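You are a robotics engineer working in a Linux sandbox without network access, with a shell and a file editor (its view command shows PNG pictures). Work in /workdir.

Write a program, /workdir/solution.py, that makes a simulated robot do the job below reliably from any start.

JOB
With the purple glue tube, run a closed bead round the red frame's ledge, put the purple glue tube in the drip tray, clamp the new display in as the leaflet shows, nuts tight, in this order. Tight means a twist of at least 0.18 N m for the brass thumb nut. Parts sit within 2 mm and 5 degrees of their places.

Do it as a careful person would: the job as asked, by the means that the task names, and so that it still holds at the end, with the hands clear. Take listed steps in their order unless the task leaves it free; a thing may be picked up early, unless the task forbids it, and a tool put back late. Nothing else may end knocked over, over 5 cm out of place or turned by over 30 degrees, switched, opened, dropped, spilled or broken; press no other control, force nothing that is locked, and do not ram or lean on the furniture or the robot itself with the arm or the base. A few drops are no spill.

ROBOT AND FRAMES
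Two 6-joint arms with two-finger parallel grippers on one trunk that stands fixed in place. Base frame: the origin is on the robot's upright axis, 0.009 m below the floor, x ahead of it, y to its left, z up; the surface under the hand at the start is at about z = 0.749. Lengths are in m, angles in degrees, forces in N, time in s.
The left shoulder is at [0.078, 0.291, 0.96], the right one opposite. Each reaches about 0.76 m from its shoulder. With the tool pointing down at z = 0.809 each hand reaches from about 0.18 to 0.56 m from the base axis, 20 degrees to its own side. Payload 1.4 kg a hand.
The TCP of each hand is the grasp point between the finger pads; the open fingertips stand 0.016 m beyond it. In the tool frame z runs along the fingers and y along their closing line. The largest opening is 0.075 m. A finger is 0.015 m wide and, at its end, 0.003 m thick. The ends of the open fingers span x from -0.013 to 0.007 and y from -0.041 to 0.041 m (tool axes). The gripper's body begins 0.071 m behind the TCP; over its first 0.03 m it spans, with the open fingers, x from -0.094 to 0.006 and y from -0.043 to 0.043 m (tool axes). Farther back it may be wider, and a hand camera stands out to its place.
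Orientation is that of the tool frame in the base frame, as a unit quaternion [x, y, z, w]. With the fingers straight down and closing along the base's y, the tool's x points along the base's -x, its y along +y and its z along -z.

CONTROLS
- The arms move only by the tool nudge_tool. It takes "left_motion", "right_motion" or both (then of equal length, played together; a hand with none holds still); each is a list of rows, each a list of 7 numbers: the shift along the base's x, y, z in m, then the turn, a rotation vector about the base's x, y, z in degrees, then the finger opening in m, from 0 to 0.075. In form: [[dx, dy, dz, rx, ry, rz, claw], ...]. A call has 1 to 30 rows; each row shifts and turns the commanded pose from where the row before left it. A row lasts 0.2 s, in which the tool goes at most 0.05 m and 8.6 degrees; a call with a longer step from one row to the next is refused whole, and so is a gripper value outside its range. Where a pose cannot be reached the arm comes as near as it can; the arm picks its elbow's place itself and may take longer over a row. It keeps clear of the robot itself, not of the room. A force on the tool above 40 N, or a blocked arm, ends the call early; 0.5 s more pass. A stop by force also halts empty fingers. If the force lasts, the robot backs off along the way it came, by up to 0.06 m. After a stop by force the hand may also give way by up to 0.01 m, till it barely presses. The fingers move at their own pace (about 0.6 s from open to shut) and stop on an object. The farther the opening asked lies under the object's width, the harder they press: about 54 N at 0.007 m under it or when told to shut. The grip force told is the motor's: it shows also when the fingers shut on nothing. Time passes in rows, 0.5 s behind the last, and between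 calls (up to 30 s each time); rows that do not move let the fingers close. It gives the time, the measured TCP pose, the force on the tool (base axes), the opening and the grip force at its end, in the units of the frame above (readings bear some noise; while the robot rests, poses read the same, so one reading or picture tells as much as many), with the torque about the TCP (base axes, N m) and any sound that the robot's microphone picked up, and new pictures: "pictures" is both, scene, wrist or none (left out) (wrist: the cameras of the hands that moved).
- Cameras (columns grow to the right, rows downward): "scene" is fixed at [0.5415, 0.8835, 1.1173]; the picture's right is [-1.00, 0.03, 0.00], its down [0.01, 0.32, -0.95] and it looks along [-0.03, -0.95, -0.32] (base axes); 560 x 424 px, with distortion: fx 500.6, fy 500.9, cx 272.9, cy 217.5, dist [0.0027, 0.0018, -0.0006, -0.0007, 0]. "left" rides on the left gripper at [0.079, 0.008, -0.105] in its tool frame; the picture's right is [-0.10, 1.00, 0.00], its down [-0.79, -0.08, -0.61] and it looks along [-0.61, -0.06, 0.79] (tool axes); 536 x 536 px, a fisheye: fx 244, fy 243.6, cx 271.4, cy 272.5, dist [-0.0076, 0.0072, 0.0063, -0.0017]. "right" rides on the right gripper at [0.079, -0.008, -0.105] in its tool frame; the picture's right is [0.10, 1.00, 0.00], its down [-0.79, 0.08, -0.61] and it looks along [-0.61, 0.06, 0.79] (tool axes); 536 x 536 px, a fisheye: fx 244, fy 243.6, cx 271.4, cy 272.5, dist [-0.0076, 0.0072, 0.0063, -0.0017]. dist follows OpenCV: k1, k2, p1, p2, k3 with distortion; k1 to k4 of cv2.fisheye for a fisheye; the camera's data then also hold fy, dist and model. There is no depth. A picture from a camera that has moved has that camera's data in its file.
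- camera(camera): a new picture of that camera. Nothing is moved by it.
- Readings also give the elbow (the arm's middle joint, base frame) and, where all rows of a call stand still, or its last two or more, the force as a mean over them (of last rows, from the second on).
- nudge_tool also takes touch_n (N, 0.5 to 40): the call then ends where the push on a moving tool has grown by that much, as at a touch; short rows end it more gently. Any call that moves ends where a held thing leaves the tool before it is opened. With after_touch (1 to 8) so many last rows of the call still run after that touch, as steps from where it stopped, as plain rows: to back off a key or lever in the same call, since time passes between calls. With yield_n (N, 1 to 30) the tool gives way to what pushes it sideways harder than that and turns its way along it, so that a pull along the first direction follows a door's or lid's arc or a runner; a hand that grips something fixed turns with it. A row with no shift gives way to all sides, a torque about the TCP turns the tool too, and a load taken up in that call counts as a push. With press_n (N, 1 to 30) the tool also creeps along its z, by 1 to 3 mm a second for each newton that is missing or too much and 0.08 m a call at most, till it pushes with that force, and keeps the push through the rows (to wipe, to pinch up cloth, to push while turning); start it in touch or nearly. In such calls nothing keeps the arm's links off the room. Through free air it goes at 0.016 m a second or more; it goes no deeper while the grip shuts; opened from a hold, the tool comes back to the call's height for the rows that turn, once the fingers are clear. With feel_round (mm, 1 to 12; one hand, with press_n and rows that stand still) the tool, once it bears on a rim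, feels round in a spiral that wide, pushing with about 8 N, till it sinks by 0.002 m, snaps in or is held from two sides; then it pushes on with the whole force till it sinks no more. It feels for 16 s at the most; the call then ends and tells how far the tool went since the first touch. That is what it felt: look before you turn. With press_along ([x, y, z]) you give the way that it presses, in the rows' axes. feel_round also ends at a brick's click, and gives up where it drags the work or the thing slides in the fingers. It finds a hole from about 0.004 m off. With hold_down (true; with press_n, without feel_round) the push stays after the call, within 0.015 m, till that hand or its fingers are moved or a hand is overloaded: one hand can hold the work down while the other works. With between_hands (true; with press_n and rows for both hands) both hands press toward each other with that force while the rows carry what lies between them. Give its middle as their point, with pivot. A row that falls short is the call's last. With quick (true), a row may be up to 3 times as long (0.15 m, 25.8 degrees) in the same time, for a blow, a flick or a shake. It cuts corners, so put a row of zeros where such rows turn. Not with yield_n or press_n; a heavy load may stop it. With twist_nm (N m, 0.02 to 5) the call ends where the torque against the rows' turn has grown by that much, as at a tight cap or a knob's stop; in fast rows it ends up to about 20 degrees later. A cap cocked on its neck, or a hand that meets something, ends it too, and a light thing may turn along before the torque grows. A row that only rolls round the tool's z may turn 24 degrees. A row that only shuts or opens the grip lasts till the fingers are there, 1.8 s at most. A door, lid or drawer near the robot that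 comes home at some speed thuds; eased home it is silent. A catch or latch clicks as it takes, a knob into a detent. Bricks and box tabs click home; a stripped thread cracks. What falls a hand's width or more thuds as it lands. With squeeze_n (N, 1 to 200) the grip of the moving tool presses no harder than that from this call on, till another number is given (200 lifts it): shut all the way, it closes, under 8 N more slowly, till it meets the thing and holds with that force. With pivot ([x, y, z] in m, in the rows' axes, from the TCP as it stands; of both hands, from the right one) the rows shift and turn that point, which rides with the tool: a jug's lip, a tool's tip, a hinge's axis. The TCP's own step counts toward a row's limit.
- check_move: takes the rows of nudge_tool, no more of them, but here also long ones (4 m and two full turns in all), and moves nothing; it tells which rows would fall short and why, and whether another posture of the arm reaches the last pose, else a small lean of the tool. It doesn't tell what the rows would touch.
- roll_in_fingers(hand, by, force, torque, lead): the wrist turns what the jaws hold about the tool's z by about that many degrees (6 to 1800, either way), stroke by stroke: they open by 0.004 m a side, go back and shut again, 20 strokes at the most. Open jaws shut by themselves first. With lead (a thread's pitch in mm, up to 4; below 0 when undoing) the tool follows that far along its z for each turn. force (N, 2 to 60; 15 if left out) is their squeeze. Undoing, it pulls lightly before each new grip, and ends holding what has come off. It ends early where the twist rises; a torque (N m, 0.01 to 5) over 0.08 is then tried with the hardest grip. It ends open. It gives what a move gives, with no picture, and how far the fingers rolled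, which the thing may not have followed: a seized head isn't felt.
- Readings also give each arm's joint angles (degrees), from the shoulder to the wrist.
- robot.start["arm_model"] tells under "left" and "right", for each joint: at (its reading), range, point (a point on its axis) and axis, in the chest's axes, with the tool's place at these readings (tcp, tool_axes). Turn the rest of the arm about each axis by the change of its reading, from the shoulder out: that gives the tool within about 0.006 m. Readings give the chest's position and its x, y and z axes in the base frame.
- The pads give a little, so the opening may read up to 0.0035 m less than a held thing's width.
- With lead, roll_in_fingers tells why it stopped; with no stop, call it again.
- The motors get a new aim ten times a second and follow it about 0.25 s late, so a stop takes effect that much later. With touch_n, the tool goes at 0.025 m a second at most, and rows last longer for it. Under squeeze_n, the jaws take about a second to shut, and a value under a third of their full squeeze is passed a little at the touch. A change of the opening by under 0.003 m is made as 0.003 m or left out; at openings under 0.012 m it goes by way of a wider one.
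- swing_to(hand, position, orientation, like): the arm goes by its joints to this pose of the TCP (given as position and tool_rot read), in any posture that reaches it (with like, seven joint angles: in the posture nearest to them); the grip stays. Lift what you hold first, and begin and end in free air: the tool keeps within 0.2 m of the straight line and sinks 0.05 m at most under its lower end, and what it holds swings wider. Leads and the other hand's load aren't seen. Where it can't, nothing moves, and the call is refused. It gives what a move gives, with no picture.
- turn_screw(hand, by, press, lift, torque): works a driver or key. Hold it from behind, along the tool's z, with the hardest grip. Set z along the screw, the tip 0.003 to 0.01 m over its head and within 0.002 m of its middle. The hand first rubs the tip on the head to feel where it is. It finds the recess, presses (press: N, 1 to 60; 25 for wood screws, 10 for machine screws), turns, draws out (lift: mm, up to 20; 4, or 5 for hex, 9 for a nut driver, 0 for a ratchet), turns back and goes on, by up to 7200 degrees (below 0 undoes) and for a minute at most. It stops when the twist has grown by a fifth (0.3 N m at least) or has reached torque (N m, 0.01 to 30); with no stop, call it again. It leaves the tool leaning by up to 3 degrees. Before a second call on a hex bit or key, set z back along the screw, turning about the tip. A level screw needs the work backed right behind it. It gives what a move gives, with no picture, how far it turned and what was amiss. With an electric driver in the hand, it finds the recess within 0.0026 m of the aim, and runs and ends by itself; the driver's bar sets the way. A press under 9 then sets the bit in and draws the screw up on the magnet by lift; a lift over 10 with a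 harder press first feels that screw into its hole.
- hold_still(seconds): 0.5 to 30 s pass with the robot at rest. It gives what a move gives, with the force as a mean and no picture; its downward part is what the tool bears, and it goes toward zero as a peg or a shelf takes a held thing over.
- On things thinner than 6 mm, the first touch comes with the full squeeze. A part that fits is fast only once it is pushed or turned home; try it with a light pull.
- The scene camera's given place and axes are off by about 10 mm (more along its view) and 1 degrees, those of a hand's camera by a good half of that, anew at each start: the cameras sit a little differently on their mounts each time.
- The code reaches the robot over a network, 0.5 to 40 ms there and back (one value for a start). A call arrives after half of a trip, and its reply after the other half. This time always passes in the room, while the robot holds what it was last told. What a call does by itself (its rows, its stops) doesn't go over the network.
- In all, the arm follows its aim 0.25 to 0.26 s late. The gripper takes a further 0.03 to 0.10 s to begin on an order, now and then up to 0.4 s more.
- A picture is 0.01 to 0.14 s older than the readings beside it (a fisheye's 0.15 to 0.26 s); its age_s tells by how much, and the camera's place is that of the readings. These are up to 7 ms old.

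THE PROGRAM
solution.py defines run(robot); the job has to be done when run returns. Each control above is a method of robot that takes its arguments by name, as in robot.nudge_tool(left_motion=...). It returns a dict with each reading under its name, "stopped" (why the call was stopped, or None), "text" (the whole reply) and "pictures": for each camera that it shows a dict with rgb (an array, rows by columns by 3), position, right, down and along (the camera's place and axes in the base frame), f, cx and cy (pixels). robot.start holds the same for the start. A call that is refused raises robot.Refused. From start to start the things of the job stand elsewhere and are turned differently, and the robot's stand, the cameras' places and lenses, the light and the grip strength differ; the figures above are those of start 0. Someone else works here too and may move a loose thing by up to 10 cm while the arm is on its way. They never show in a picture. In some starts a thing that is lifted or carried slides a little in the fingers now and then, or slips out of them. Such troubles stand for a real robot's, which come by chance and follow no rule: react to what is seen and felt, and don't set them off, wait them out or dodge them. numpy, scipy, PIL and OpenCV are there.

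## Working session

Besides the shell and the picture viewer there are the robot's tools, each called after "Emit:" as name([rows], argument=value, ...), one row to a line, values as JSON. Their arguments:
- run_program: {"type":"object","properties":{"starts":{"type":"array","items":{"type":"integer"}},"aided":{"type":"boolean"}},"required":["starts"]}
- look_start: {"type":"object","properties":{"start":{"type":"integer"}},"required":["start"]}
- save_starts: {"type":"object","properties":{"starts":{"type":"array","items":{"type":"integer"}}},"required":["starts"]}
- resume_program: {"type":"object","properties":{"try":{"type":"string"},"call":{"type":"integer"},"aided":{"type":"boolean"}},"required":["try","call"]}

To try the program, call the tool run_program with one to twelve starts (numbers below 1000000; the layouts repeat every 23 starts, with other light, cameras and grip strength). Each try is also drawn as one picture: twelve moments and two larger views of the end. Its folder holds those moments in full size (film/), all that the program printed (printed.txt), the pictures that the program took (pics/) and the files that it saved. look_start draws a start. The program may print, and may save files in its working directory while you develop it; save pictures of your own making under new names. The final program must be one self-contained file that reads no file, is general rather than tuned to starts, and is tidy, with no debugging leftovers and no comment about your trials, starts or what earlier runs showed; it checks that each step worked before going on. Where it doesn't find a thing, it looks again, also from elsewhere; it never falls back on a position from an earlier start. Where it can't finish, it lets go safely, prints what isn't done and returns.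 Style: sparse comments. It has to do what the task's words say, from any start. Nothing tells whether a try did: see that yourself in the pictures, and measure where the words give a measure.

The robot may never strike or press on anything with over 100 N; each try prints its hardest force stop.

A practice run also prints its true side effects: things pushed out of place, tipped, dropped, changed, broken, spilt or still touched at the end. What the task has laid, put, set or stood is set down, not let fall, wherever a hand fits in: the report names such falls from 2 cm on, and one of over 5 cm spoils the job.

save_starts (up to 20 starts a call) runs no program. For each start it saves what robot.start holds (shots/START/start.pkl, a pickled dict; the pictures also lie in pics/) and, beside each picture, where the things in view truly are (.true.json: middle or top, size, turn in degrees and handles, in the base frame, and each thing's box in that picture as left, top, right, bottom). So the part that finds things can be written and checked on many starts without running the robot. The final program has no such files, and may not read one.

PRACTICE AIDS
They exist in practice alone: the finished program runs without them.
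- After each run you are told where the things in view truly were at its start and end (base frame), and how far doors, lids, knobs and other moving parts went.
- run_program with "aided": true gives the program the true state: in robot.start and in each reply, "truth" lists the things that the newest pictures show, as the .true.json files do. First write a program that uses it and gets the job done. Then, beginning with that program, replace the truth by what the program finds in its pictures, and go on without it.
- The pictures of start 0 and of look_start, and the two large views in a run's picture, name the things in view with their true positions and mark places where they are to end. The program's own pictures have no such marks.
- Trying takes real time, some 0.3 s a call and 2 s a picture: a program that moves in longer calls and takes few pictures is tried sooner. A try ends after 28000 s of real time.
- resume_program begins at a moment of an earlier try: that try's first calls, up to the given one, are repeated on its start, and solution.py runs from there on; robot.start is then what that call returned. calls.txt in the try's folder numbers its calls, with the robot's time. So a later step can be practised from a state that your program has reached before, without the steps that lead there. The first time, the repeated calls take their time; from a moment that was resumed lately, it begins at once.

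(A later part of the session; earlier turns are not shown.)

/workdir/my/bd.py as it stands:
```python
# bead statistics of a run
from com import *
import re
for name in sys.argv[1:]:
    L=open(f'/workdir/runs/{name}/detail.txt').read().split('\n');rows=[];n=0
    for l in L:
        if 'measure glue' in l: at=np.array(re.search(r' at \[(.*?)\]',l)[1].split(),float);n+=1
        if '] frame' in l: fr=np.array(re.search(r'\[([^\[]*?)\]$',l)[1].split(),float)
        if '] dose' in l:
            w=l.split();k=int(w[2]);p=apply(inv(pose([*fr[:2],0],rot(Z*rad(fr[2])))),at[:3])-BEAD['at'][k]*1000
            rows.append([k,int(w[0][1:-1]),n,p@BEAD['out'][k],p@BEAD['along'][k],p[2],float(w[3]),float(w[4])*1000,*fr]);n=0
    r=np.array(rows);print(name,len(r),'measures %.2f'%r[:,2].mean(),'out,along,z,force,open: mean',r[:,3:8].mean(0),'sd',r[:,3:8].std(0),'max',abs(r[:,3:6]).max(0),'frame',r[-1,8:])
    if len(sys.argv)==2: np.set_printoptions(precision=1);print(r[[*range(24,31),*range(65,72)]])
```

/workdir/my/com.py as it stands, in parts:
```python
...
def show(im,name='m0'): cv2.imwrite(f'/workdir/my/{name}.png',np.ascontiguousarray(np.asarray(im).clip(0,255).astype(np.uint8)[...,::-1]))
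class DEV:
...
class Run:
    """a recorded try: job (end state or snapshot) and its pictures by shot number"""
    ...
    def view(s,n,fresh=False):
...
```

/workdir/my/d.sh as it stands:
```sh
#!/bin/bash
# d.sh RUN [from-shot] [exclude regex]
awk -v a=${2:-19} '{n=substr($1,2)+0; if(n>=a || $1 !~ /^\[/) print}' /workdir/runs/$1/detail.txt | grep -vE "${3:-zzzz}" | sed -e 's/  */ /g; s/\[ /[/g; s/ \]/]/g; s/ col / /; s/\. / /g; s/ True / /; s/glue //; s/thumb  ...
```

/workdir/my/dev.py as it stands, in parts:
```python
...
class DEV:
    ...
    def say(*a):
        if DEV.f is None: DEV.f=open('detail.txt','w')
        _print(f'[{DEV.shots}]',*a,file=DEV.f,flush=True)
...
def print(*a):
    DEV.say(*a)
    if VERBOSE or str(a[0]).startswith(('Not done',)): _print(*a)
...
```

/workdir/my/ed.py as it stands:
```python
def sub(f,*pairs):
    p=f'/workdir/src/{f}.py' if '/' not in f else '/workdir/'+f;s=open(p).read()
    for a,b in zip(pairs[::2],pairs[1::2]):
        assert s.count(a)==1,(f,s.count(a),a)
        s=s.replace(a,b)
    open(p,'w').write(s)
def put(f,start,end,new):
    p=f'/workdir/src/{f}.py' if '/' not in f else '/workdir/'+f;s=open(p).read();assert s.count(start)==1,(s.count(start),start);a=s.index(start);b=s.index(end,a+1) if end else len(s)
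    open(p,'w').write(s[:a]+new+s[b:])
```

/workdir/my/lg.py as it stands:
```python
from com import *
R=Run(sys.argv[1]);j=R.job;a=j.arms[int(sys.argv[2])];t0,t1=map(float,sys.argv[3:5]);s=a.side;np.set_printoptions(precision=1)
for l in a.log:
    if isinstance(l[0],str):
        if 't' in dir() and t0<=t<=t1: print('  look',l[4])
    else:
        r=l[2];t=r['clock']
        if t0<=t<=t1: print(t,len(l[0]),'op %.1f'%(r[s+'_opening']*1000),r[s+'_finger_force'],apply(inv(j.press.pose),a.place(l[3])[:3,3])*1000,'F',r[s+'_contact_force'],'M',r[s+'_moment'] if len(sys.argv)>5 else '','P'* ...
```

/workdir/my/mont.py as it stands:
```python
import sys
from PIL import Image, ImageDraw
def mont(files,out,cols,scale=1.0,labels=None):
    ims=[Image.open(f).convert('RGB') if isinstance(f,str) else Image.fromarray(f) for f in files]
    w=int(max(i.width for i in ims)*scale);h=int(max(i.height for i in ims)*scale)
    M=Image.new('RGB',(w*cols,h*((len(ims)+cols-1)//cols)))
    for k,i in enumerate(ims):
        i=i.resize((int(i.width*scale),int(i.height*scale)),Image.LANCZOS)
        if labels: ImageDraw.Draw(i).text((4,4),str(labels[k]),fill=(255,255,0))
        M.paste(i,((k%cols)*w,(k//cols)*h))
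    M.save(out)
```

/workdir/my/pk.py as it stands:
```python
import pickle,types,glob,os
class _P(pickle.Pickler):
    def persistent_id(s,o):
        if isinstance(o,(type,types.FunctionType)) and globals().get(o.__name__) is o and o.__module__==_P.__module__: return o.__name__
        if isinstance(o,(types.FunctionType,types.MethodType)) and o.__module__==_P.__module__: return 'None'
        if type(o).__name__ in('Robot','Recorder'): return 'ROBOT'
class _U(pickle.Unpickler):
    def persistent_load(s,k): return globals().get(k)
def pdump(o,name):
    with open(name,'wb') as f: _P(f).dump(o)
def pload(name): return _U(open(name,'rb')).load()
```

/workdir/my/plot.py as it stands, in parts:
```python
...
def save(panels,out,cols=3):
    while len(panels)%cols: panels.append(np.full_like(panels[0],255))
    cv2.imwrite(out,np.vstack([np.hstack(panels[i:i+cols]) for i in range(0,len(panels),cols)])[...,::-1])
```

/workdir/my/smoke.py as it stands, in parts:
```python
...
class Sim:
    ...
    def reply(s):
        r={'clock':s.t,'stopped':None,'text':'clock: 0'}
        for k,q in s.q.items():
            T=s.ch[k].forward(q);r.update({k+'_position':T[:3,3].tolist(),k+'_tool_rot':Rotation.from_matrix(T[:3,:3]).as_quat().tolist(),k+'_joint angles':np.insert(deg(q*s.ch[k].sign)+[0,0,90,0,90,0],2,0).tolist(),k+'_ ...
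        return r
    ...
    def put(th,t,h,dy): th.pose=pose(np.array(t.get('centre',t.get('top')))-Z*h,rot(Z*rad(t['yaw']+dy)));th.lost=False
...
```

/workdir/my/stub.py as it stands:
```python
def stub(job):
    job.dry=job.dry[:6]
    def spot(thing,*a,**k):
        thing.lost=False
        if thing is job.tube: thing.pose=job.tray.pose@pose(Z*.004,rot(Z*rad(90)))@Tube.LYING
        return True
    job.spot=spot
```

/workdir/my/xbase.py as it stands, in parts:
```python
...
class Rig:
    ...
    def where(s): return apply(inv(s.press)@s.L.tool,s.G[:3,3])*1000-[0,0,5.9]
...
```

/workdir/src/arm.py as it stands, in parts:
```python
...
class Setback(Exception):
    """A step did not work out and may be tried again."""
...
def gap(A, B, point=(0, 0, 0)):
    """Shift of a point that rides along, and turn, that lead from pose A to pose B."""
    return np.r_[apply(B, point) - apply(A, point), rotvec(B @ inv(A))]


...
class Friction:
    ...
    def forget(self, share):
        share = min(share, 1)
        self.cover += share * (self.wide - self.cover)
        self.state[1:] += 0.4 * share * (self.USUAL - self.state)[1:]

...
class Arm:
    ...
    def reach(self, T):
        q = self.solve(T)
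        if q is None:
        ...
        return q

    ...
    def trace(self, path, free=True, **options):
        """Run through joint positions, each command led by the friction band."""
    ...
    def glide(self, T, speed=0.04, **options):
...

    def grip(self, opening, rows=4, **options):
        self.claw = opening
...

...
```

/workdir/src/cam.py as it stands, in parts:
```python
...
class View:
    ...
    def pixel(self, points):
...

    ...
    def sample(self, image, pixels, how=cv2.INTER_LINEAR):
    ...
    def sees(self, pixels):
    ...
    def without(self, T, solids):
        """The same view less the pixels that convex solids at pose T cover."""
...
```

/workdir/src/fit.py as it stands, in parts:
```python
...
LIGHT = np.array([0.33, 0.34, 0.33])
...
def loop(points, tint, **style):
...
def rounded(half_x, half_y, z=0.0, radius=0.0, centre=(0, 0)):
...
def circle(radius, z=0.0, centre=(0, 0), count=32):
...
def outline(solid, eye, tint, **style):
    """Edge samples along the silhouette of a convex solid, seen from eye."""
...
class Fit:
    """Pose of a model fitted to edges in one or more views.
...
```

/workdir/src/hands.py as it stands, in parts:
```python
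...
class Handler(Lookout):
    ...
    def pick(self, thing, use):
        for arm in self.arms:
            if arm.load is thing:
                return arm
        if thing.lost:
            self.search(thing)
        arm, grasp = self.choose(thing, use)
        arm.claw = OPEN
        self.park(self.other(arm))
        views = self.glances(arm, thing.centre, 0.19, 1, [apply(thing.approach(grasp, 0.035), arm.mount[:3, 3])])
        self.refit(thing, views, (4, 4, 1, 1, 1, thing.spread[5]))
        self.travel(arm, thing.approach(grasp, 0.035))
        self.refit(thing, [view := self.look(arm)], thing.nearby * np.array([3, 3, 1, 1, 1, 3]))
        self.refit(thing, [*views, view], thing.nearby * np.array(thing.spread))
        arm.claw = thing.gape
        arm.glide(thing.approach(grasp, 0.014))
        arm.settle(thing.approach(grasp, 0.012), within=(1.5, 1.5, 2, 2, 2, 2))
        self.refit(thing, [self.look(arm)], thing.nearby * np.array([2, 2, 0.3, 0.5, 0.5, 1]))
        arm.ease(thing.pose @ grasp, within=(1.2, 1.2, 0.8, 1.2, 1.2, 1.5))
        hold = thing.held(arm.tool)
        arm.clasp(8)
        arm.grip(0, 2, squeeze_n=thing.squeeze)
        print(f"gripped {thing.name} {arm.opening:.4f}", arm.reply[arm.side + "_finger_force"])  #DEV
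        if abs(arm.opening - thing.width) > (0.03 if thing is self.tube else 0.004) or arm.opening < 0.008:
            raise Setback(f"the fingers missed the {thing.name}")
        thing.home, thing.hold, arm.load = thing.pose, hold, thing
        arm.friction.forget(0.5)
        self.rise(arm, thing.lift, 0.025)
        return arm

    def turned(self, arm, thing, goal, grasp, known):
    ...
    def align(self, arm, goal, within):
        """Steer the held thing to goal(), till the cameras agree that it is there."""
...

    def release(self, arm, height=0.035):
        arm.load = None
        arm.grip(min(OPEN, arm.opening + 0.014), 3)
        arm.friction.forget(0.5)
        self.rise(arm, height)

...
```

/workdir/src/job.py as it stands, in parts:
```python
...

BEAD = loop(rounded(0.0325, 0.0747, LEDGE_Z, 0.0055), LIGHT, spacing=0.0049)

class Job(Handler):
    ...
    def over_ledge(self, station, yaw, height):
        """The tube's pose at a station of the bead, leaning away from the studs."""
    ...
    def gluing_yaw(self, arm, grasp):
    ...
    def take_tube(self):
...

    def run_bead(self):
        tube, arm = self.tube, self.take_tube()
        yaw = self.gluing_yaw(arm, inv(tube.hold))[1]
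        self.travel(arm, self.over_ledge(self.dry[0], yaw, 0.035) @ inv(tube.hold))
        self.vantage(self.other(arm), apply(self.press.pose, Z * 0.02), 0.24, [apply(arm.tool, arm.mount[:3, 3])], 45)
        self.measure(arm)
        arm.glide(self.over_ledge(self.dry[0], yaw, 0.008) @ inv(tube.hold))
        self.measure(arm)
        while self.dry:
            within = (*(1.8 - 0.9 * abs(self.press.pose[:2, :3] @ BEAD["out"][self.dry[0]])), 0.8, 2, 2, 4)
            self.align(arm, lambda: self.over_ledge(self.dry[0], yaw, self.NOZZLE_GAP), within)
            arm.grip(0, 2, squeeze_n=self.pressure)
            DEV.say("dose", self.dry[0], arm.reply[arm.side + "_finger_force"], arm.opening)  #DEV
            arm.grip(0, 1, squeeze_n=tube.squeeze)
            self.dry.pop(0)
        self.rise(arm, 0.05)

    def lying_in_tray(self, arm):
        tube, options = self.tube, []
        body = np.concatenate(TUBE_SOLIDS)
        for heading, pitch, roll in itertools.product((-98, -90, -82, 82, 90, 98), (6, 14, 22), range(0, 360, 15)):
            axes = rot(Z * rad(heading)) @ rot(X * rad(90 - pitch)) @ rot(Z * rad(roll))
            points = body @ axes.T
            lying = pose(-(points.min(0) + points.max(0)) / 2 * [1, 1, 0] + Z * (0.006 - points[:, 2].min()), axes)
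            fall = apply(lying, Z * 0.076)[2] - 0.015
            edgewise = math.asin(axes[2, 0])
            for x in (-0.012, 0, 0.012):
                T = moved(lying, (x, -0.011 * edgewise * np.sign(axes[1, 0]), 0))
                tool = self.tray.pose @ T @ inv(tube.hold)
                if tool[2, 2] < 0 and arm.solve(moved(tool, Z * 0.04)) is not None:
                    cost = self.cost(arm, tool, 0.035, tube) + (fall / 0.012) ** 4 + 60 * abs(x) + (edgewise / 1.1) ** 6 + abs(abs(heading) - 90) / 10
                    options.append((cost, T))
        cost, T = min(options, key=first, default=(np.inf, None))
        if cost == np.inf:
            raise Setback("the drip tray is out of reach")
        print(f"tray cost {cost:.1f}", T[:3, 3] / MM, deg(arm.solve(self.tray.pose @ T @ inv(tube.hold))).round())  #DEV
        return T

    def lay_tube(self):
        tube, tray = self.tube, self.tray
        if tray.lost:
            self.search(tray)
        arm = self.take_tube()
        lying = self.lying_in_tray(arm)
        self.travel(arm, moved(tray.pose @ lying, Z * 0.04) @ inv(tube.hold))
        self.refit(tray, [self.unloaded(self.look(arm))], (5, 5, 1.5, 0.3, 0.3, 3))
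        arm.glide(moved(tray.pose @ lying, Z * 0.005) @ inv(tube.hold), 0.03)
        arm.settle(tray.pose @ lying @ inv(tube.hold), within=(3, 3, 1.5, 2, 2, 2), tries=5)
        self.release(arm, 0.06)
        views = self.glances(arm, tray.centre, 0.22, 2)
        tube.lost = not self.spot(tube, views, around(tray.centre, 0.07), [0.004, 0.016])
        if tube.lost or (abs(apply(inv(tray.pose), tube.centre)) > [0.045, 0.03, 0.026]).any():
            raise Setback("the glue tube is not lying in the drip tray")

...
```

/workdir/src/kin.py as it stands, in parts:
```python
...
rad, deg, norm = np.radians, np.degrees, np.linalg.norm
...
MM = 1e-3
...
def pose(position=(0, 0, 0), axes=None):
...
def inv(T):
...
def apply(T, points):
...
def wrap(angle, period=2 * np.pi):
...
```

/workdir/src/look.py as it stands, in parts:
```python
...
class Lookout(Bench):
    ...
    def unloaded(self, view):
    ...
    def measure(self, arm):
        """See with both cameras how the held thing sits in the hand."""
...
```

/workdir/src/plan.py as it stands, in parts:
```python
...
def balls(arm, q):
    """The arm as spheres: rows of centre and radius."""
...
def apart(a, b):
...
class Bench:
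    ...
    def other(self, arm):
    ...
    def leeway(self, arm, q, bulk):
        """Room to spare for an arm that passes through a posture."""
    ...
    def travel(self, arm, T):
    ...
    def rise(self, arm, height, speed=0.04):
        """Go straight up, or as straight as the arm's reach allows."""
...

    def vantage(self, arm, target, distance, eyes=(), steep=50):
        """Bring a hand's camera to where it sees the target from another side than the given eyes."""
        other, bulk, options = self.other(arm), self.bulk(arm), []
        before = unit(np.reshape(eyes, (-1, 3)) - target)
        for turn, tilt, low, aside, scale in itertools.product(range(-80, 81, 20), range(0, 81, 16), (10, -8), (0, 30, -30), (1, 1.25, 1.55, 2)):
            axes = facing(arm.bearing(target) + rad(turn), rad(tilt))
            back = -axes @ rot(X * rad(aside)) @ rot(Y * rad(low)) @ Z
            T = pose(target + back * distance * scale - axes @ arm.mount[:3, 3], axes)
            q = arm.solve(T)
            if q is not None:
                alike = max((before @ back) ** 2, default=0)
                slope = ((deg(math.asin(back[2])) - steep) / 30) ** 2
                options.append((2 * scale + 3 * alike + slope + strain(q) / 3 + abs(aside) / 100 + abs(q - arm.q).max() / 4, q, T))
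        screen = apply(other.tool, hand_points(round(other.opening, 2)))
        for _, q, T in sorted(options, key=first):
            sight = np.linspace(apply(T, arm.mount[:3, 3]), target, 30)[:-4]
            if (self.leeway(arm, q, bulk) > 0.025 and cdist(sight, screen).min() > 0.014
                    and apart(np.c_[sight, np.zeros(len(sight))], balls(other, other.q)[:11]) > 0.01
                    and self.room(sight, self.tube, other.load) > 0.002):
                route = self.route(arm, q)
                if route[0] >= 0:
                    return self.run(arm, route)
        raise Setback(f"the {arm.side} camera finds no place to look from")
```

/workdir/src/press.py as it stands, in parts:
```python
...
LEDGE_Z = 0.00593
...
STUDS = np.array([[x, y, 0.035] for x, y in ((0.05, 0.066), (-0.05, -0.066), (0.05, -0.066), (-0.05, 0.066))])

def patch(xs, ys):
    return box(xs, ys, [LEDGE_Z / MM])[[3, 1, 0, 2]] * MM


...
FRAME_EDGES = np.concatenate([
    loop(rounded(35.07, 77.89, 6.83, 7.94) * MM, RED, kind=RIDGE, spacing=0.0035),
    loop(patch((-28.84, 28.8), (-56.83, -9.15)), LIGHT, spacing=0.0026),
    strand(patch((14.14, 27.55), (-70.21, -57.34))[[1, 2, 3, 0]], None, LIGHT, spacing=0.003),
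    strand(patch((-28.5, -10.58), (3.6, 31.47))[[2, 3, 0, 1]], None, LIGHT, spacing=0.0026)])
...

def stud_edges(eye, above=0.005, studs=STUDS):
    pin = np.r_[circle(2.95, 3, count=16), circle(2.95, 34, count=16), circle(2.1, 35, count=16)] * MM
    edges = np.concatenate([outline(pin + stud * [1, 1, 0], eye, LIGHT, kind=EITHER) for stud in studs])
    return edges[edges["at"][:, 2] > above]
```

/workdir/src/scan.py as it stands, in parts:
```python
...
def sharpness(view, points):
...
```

View /workdir/my/m0.png

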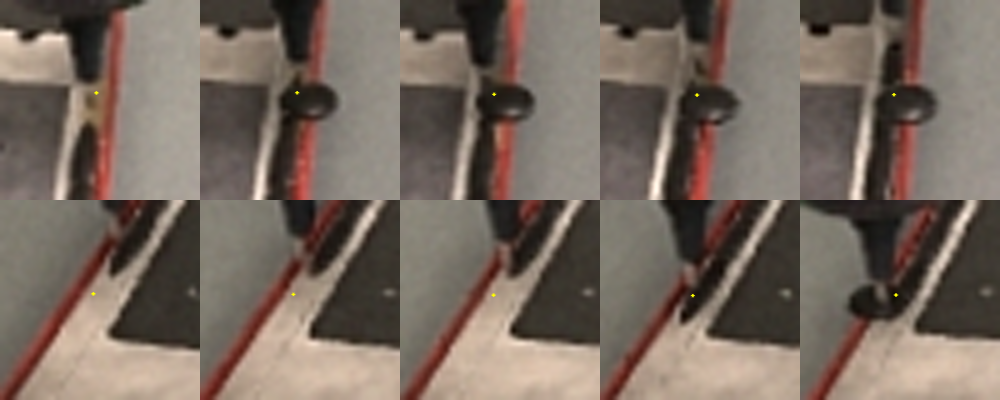

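```bash
cd /workdir/my; cat plot.py; cat > t50.py <<'E'
from com import *
R=Run('036_start21');j=R.job;P=j.press.pose;ims=[]
F=loop(rounded(0.03235, 0.0745, LEDGE_Z, 0.0055), LIGHT, spacing=0.00042)
def strip(v,T):
    p=apply(T,F['at']+np.arange(5,-5.1,-.25)[:,None,None]*MM*F['out']);uv=v.pixel(p)
    im=v.sample(v.rgb,uv,cv2.INTER_CUBIC)*v.sees(uv)[...,None]*1.5;im[20,::8]=(0,255,255);im[-1]=0;return im
for n in (7,8,9,16,17,18,60,100,128,150,151,200,201,230,250,251):
    v=R.view(n,n<19);T=Fit([v],FRAME_EDGES,P,(2,2,.5,.3,.3,.5)).pose;ims.append(strip(v,T));print(n,apply(inv(P),v.pose[:3,3]).round(2),end=' ')
show(np.vstack(ims))
E
python3 t50.py
```

```text
import numpy as np, cv2
COL=[(200,0,0),(0,140,0),(0,0,220),(200,120,0),(150,0,170),(0,150,160),(90,90,90)]
def panel(series,title='',w=520,h=340,equal=False,line=True):
    im=np.full((h,w,3),255,np.uint8)
    xs=np.concatenate([np.ravel(s[0]) for s in series]);ys=np.concatenate([np.ravel(s[1]) for s in series])
    x0,x1,y0,y1=np.nanmin(xs),np.nanmax(xs),np.nanmin(ys),np.nanmax(ys)
    x1+=1e-9;y1+=1e-9
    sx=(w-70)/(x1-x0);sy=(h-50)/(y1-y0)
    if equal: sx=sy=min(sx,sy)
    P=lambda x,y:(int(55+(x-x0)*sx),int(h-25-(y-y0)*sy))
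    def ticks(a,b):
        st=10**np.floor(np.log10((b-a)/4));
        for m in(1,2,5,10):
            if (b-a)/(st*m)<=8: st*=m;break
        return np.arange(np.ceil(a/st)*st,b,st)
    for t in ticks(x0,x1): cv2.line(im,P(t,y0),P(t,y1),(225,225,225));cv2.putText(im,'%.4g'%round(t,6),(P(t,y0)[0]-10,h-8),0,0.38,(0,0,0))
    for t in ticks(y0,y1): cv2.line(im,P(x0,t),P(x1,t),(225,225,225));cv2.putText(im,'%.4g'%round(t,6),(3,P(x0,t)[1]+4),0,0.38,(0,0,0))
    for k,s in enumerate(series):
        pts=[P(a,b) for a,b in zip(s[0],s[1]) if np.isfinite(a+b)]
        for i,p in enumerate(pts):
            cv2.circle(im,p,2,COL[k%7],-1)
            if i and line: cv2.line(im,pts[i-1],p,COL[k%7],1,cv2.LINE_AA)
    cv2.putText(im,title,(60,15),0,0.5,(0,0,0))
    return im
def save(panels,out,cols=3):
    while len(panels)%cols: panels.append(np.full_like(panels[0],255))
    cv2.imwrite(out,np.vstack([np.hstack(panels[i:i+cols]) for i in range(0,len(panels),cols)])[...,::-1])
7 [-0.19 -0.01  0.23] 8 [0.02 0.18 0.23] 9 [-0.1   0.15  0.23] 16 [-0.01 -0.19  0.23] 17 [-0.18  0.04  0.23] 18 [-0.16 -0.08  0.23] 60 [-0.03  0.19  0.11] 100 [-0.03  0.11  0.11] 128 [-0.03  0.06  0.11] 150 [-0.07  0.04  0.11] 151 [ 0.14 -0.21  0.18] 200 [-0.03  0.08  0.1 ] 201 [ 0.14 -0.21  0.18] 230 [-0.03  0.14  0.11] 250 [-0.03  0.18  0.11] 251 [ 0.14 -0.21  0.18] 
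```

View /workdir/my/m0.png

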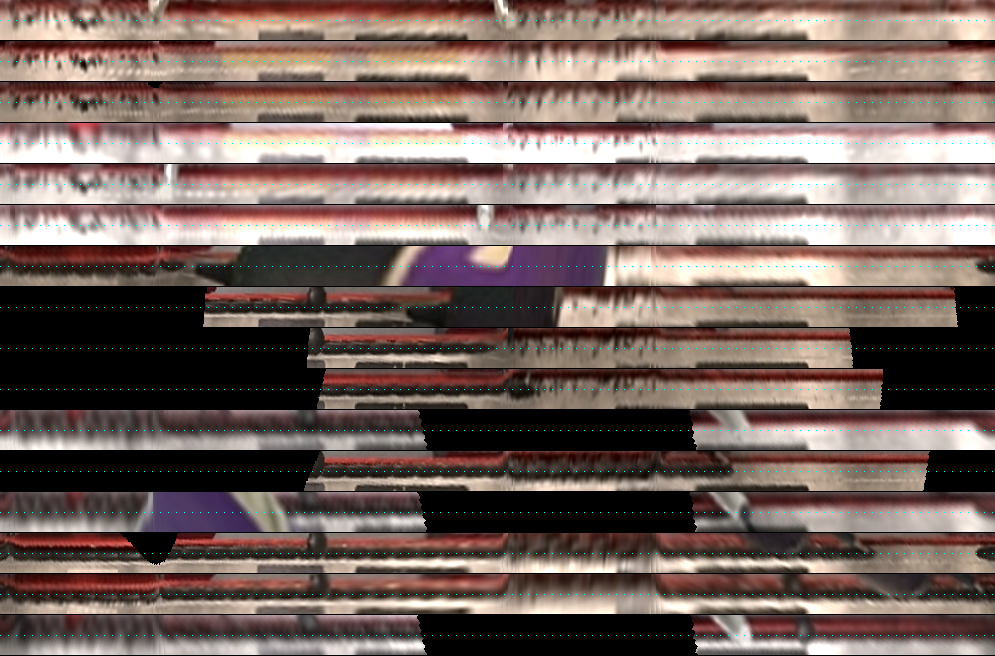

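```bash
cd /workdir/my; python3 - <<'E'
from ed import *
sub('plan',"def vantage(self, arm, target, distance, eyes=(), steep=50):","def vantage(self, arm, target, distance, eyes=(), steep=50, coming=()):",
"(10, -8), (0, 30, -30), (1, 1.25, 1.55, 2))","(-12, 2), (0, 24, -24), (1, 1.2, 1.45, 1.8, 2.3))",
"""        for _, q, T in sorted(options, key=first):
""","""        busy = np.concatenate([balls(other, q) for q in (other.q, *coming)])
        for _, q, T in sorted(options, key=first):
""","if (self.leeway(arm, q, bulk) > 0.025 and cdist","if (apart(balls(arm, q), busy) > 0.045 and self.leeway(arm, q, bulk) > 0.025 and cdist")
sub('press',"""def stud_edges(eye, above=0.005, studs=STUDS):
    pin = np.r_[circle(2.95, 3, count=16), circle(2.95, 34, count=16), circle(2.1, 35, count=16)] * MM
    edges = np.concatenate([outline(pin + stud * [1, 1, 0], eye""","""def stud_edges(eye, above=0.005, studs=STUDS):
    edges = np.concatenate([outline(PIN + stud, eye""","""

def patch(""","""PIN = np.r_[circle(2.95, -32, count=16), circle(2.95, -1, count=16), circle(2.1, 0, count=16)] * MM


def patch(""")
put('job',"    def run_bead","    def lying_in_tray",'''    def run_bead(self):
        tube, arm = self.tube, self.take_tube()
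        yaw = self.gluing_yaw(arm, inv(tube.hold))[1]
        self.travel(arm, self.over_ledge(0, yaw, 0.035) @ inv(tube.hold))
        lap = [arm.reach(self.over_ledge(k, yaw, 0) @ inv(tube.hold)) for k in range(0, len(BEAD), 7)]
        self.vantage(self.other(arm), apply(self.press.pose, Z * 0.02), 0.22, [apply(arm.tool, arm.mount[:3, 3])], 45, lap)
        self.measure(arm)
        arm.glide(self.over_ledge(0, yaw, 0.008) @ inv(tube.hold))
        for _ in range(4):
            while self.dry:
                self.dose(arm, self.dry[0], yaw)
                self.dry.pop(0)
            self.dry = self.gaps(arm, yaw)
            if not self.dry:
                return self.rise(arm, 0.04)
            self.pressure += 3
        raise Setback("the bead of glue does not close")

    def skim(self, arm, station, yaw):
        """Carry the nozzle along above the ledge."""
        here = norm(apply(self.press.pose @ self.frame, BEAD["at"]) - self.tube.pose[:3, 3], axis=1).argmin()
        way = np.linspace(here, here + wrap(station - here, len(BEAD)), 12).round().astype(int) % len(BEAD)
        for stations in (way[:1], dict.fromkeys(way)):
            arm.trace([arm.reach(self.over_ledge(k, yaw, 0.01) @ inv(self.tube.hold)) for k in stations], speed=0.3)

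    def dose(self, arm, station, yaw):
        goal = functools.partial(self.over_ledge, station, yaw, self.NOZZLE_GAP)
        if norm(gap(self.tube.pose, goal())[:3] * [1, 1, 3]) > 0.01:
            self.skim(arm, station, yaw)
            self.measure(arm)
        self.align(arm, goal, (*(1.8 - 0.9 * abs(self.press.pose[:2, :3] @ BEAD["out"][station])), 0.8, 2, 2, 4))
        arm.grip(0, 2, squeeze_n=self.pressure)
        DEV.say("dose", station, arm.reply[arm.side + "_finger_force"], arm.opening)  #DEV
        arm.grip(0, 1, squeeze_n=self.tube.squeeze)

    def gaps(self, arm, yaw):
        """The stations near which the pale ledge still shows instead of black glue."""
        nearness, paleness = np.zeros(len(LEDGE)), np.ones(len(LEDGE))
        for station in range(0, len(BEAD), 11):
            self.skim(arm, station, yaw)
            view = self.unloaded(self.measure(arm)[0]).without(self.press.pose, STUDS[:, None] + PIN)
            points = apply(self.press.pose @ self.frame, LEDGE["at"] - np.multiply.outer([0.5, 2.6, 3.2, 3.8], LEDGE["out"]) * MM)
            uv = view.pixel(points)
            light = view.sample(view.rgb, uv) @ LIGHT
            floor = ndimage.median_filter(light[1:].max(0), 31, mode="wrap")
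            near = ndimage.minimum_filter(view.sees(uv).all(0), 17, mode="wrap") * sharpness(view, points[0])
            paleness = np.where(near > nearness, ndimage.uniform_filter(light[0], 3, mode="wrap") / (floor + 1), paleness)
            nearness = np.maximum(near, nearness)
        print("paleness", np.percentile(paleness, [10, 50, 90, 99, 100]) * 100, paleness.argmax(), "near", np.percentile(nearness, [0, 10, 50])); np.save("pale", [paleness, nearness])  #DEV
        return np.flatnonzero((cdist(BEAD["at"], LEDGE["at"][paleness > 0.62]) < 0.003).any(1)).tolist()

''')
sub('job',"BEAD = loop(rounded(0.0325, 0.0747, LEDGE_Z, 0.0055), LIGHT, spacing=0.0049)","BEAD, LEDGE = (loop(rounded(0.0322, 0.0743, LEDGE_Z, 0.0055), LIGHT, spacing=spacing) for spacing in (0.0049, 0.001))",
"""        self.release(arm, 0.06)
""","""        self.release(arm, 0.04, 0.045)
""")
sub('hands',"def release(self, arm, height=0.035):","def release(self, arm, height=0.035, back=0.0):","""        arm.friction.forget(0.5)
        self.rise(arm, height)""","""        arm.friction.forget(0.5)
        if back:
            arm.glide(arm.tool @ pose(-Z * back), 0.03, free=False)
        self.rise(arm, height)""")
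E
cat >> stub.py <<'E'
    g=job.gaps
    def gaps(*a): g(*a);return []
    job.gaps=gaps
E
python3 smoke.py 21 3 16 | cut -c1-100; cd ..;  my/mk.sh "SKIP=() if START in(5,) else (1,);LAST=1 if START==5 else 7;DEV.tries=3"
```

```text
21 132 163 228 287 354 423 596 662 830 887 1059 1127 1296 1356 cpu 20
3 132 156 211 271 343 410 582 637 814 869 1056 1125 1294 1348 cpu 14
16 135 163 221 277 339 403 584 645 817 874 1044 1107 1276 1336 cpu 17
```

Emit:
run_program(starts=[21,16,3,5], aided=true)

```text
start 21: the program ran to its end; ended at 410 s after 286 calls; force stops 0; side effects: none; picture: runs/037_start21/film.png
truly, at the start (base frame, m): purple glue tube middle [0.571, -0.009, 0.827], turned -19.0 degrees; red frame middle [0.411, 0.048, 0.754], turned -179.0 degrees; drip top [0.555, 0.175, 0.742], turned -73.0 degrees; new display middle [0.298, 0.295, 0.752], turned 179.0 degrees; rubber press pad middle [0.403, 0.293, 0.755], turned -91.0 degrees; clear press plate middle [0.541, -0.16, 0.768], turned 13.0 degrees; brass thumb nut middle [0.346, -0.326, 0.745], turned 74.0 degrees; brass thumb nut middle [0.286, -0.042, 0.745], turned 67.0 degrees; brass thumb nut middle [0.272, -0.234, 0.745], turned 43.0 degrees; brass thumb nut middle [0.314, 0.129, 0.745], turned 165.0 degrees; clamp rest middle [0.443, -0.187, 0.745], turned -93.0 degrees; display rest middle [0.348, 0.294, 0.745], turned -91.0 degrees; drip tray middle [0.555, 0.175, 0.747], turned -73.0 degrees; glue stand middle [0.571, -0.009, 0.769], turned -109.0 degrees; teal mister middle [0.448, -0.417, 0.793], turned -89.0 degrees; blue swab tube middle [0.548, -0.4, 0.779], turned -89.0 degrees
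truly, at the end (base frame, m): purple glue tube middle [0.556, 0.182, 0.753], turned 7.0 degrees; red frame middle [0.411, 0.047, 0.754], turned -179.0 degrees; drip top [0.555, 0.175, 0.742], turned -73.0 degrees; new display middle [0.411, 0.048, 0.756], turned -179.0 degrees; rubber press pad middle [0.403, 0.293, 0.755], turned -91.0 degrees; clear press plate middle [0.541, -0.16, 0.768], turned 13.0 degrees; brass thumb nut middle [0.346, -0.326, 0.745], turned 74.0 degrees; brass thumb nut middle [0.286, -0.042, 0.745], turned 67.0 degrees; brass thumb nut middle [0.272, -0.234, 0.745], turned 43.0 degrees; brass thumb nut middle [0.314, 0.129, 0.745], turned 165.0 degrees; glue stand middle [0.571, -0.009, 0.769], turned -109.0 degrees; drip tray middle [0.555, 0.175, 0.747], turned -73.0 degrees; clamp rest middle [0.443, -0.187, 0.745], turned -93.0 degrees; display rest middle [0.348, 0.294, 0.745], turned -91.0 degrees; leaflet middle [0.775, 0.076, 0.871], turned -97.0 degrees; teal mister middle [0.448, -0.417, 0.793], turned -89.0 degrees
Not done: the display into the frame
0:87.2 2:175.5 3:410.2 pics 57 cpu 26

start 16: the program ran to its end; ended at 497 s after 371 calls; force stops 0; side effects: dp frame is still touched; picture: runs/037_start16/film.png
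truly, at the start (base frame, m): purple glue tube middle [0.556, -0.089, 0.828], turned -22.0 degrees; red frame middle [0.392, 0.015, 0.754], turned 175.0 degrees; drip top [0.592, 0.101, 0.743], turned -109.0 degrees; new display middle [0.347, 0.254, 0.752], turned -176.0 degrees; rubber press pad middle [0.452, 0.261, 0.756], turned -86.0 degrees; clear press plate middle [0.397, -0.209, 0.769], turned -99.0 degrees; brass thumb nut middle [0.308, -0.059, 0.749], turned -27.0 degrees; brass thumb nut middle [0.338, -0.347, 0.746], turned 145.0 degrees; brass thumb nut middle [0.586, -0.194, 0.746], turned 139.0 degrees; brass thumb nut middle [0.278, -0.181, 0.752], turned 30.0 degrees; clamp rest middle [0.343, -0.201, 0.745], turned -99.0 degrees; display rest middle [0.397, 0.258, 0.745], turned -86.0 degrees; glue stand middle [0.556, -0.089, 0.77], turned -112.0 degrees; teal mister middle [0.378, -0.451, 0.793], turned -95.0 degrees; blue swab tube middle [0.479, -0.445, 0.78], turned -95.0 degrees; drip tray middle [0.592, 0.101, 0.748], turned -109.0 degrees
truly, at the end (base frame, m): purple glue tube middle [0.592, 0.106, 0.754], turned -22.0 degrees; red frame middle [0.392, 0.012, 0.758], turned 176.0 degrees; drip top [0.592, 0.101, 0.743], turned -109.0 degrees; new display middle [0.392, 0.012, 0.76], turned 176.0 degrees; rubber press pad middle [0.452, 0.261, 0.756], turned -86.0 degrees; clear press plate middle [0.397, -0.209, 0.769], turned -99.0 degrees; brass thumb nut middle [0.308, -0.059, 0.749], turned -27.0 degrees; brass thumb nut middle [0.338, -0.347, 0.746], turned 145.0 degrees; brass thumb nut middle [0.586, -0.194, 0.746], turned 139.0 degrees; brass thumb nut middle [0.278, -0.181, 0.752], turned 30.0 degrees; glue stand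 middle [0.555, -0.088, 0.77], turned -113.0 degrees; clamp rest middle [0.343, -0.201, 0.745], turned -99.0 degrees; drip tray middle [0.592, 0.101, 0.748], turned -109.0 degrees; display rest middle [0.397, 0.258, 0.745], turned -86.0 degrees; leaflet middle [0.781, 0.008, 0.871], turned -94.0 degrees; teal mister middle [0.378, -0.451, 0.793], turned -95.0 degrees
Not done: the display into the frame
0:85.8 2:175.1 3:496.8 pics 64 cpu 28

start 3: the program ran to its end; ended at 508 s after 380 calls; force stops 0; side effects: none; picture: runs/037_start3/film.png
truly, at the start (base frame, m): purple glue tube middle [0.665, 0.082, 0.837], turned -24.0 degrees; red frame middle [0.531, 0.088, 0.763], turned -177.0 degrees; drip top [0.713, 0.29, 0.752], turned -96.0 degrees; new display middle [0.428, 0.31, 0.761], turned -168.0 degrees; rubber press pad middle [0.531, 0.332, 0.765], turned -78.0 degrees; clear press plate middle [0.692, -0.13, 0.774], turned -16.0 degrees; brass thumb nut middle [0.407, 0.129, 0.755], turned -9.0 degrees; brass thumb nut middle [0.407, -0.213, 0.755], turned -142.0 degrees; brass thumb nut middle [0.426, -0.004, 0.755], turned 71.0 degrees; brass thumb nut middle [0.418, -0.307, 0.755], turned -141.0 degrees; cleaning caddy middle [0.465, -0.46, 0.765], turned -87.0 degrees; display rest middle [0.477, 0.321, 0.754], turned -78.0 degrees; yellow lens brush middle [0.575, -0.456, 0.8], turned -87.0 degrees; teal mister middle [0.582, -0.375, 0.802], turned -87.0 degrees; orange squeegee middle [0.588, -0.53, 0.779], turned -67.0 degrees; glue stand middle [0.665, 0.082, 0.779], turned -114.0 degrees
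truly, at the end (base frame, m): purple glue tube middle [0.716, 0.283, 0.763], turned 3.0 degrees; red frame middle [0.531, 0.088, 0.763], turned -177.0 degrees; drip top [0.713, 0.29, 0.752], turned -96.0 degrees; new display middle [0.531, 0.09, 0.767], turned -177.0 degrees; rubber press pad middle [0.531, 0.332, 0.765], turned -78.0 degrees; clear press plate middle [0.692, -0.13, 0.774], turned -16.0 degrees; brass thumb nut middle [0.407, 0.129, 0.755], turned -9.0 degrees; brass thumb nut middle [0.407, -0.213, 0.755], turned -142.0 degrees; brass thumb nut middle [0.426, -0.004, 0.755], turned 71.0 degrees; brass thumb nut middle [0.418, -0.307, 0.755], turned -141.0 degrees; glue stand middle [0.665, 0.083, 0.779], turned -114.0 degrees; display rest middle [0.477, 0.32, 0.754], turned -78.0 degrees; clamp rest middle [0.557, -0.146, 0.754], turned -87.0 degrees; drip tray middle [0.713, 0.29, 0.757], turned -96.0 degrees; leaflet middle [0.897, 0.154, 0.88], turned -89.0 degrees; teal mister middle [0.582, -0.375, 0.802], turned -87.0 degrees
Not done: the display into the frame
0:84.6 2:183.2 3:507.5 pics 75 cpu 26

start 5: the program ran to its end; ended at 1001 s after 991 calls; force stops 0; side effects: dp glue is still touched; picture: runs/037_start5/film.png
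truly, at the start (base frame, m): purple glue tube middle [0.708, 0.135, 0.828], turned -2.0 degrees; red frame middle [0.524, 0.125, 0.754], turned -178.0 degrees; drip top [0.682, 0.348, 0.743], turned -82.0 degrees; new display middle [0.414, 0.364, 0.752], turned -177.0 degrees; rubber press pad middle [0.519, 0.369, 0.756], turned -87.0 degrees; clear press plate middle [0.661, -0.105, 0.767], turned -121.0 degrees; brass thumb nut middle [0.43, 0.107, 0.746], turned 158.0 degrees; brass thumb nut middle [0.439, 0.043, 0.746], turned 52.0 degrees; brass thumb nut middle [0.365, -0.161, 0.746], turned 171.0 degrees; brass thumb nut middle [0.46, -0.269, 0.746], turned 162.0 degrees; cleaning caddy middle [0.453, -0.422, 0.756], turned -88.0 degrees; yellow lens brush middle [0.563, -0.419, 0.791], turned -88.0 degrees; teal mister middle [0.57, -0.338, 0.793], turned -88.0 degrees; display rest middle [0.464, 0.367, 0.745], turned -87.0 degrees; orange squeegee middle [0.575, -0.493, 0.77], turned -68.0 degrees; red dust blower middle [0.672, -0.405, 0.798], turned -88.0 degrees
truly, at the end (base frame, m): purple glue tube middle [0.546, 0.158, 0.882], turned -37.0 degrees; red frame middle [0.524, 0.125, 0.754], turned -178.0 degrees; drip top [0.682, 0.348, 0.743], turned -82.0 degrees; new display middle [0.414, 0.364, 0.752], turned -177.0 degrees; rubber press pad middle [0.519, 0.369, 0.756], turned -87.0 degrees; clear press plate middle [0.661, -0.105, 0.767], turned -121.0 degrees; brass thumb nut middle [0.43, 0.107, 0.746], turned 158.0 degrees; brass thumb nut middle [0.439, 0.043, 0.746], turned 52.0 degrees; brass thumb nut middle [0.365, -0.161, 0.746], turned 171.0 degrees; brass thumb nut middle [0.46, -0.269, 0.746], turned 162.0 degrees;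 glue stand middle [0.708, 0.135, 0.77], turned -92.0 degrees; display rest middle [0.464, 0.367, 0.745], turned -87.0 degrees; drip tray middle [0.682, 0.348, 0.748], turned -82.0 degrees; clamp rest middle [0.547, -0.109, 0.745], turned -88.0 degrees; leaflet middle [0.889, 0.269, 0.871], turned -93.0 degrees; teal mister middle [0.57, -0.338, 0.793], turned -88.0 degrees
0:84.0 1:1000.9 pics 233 cpu 57
```

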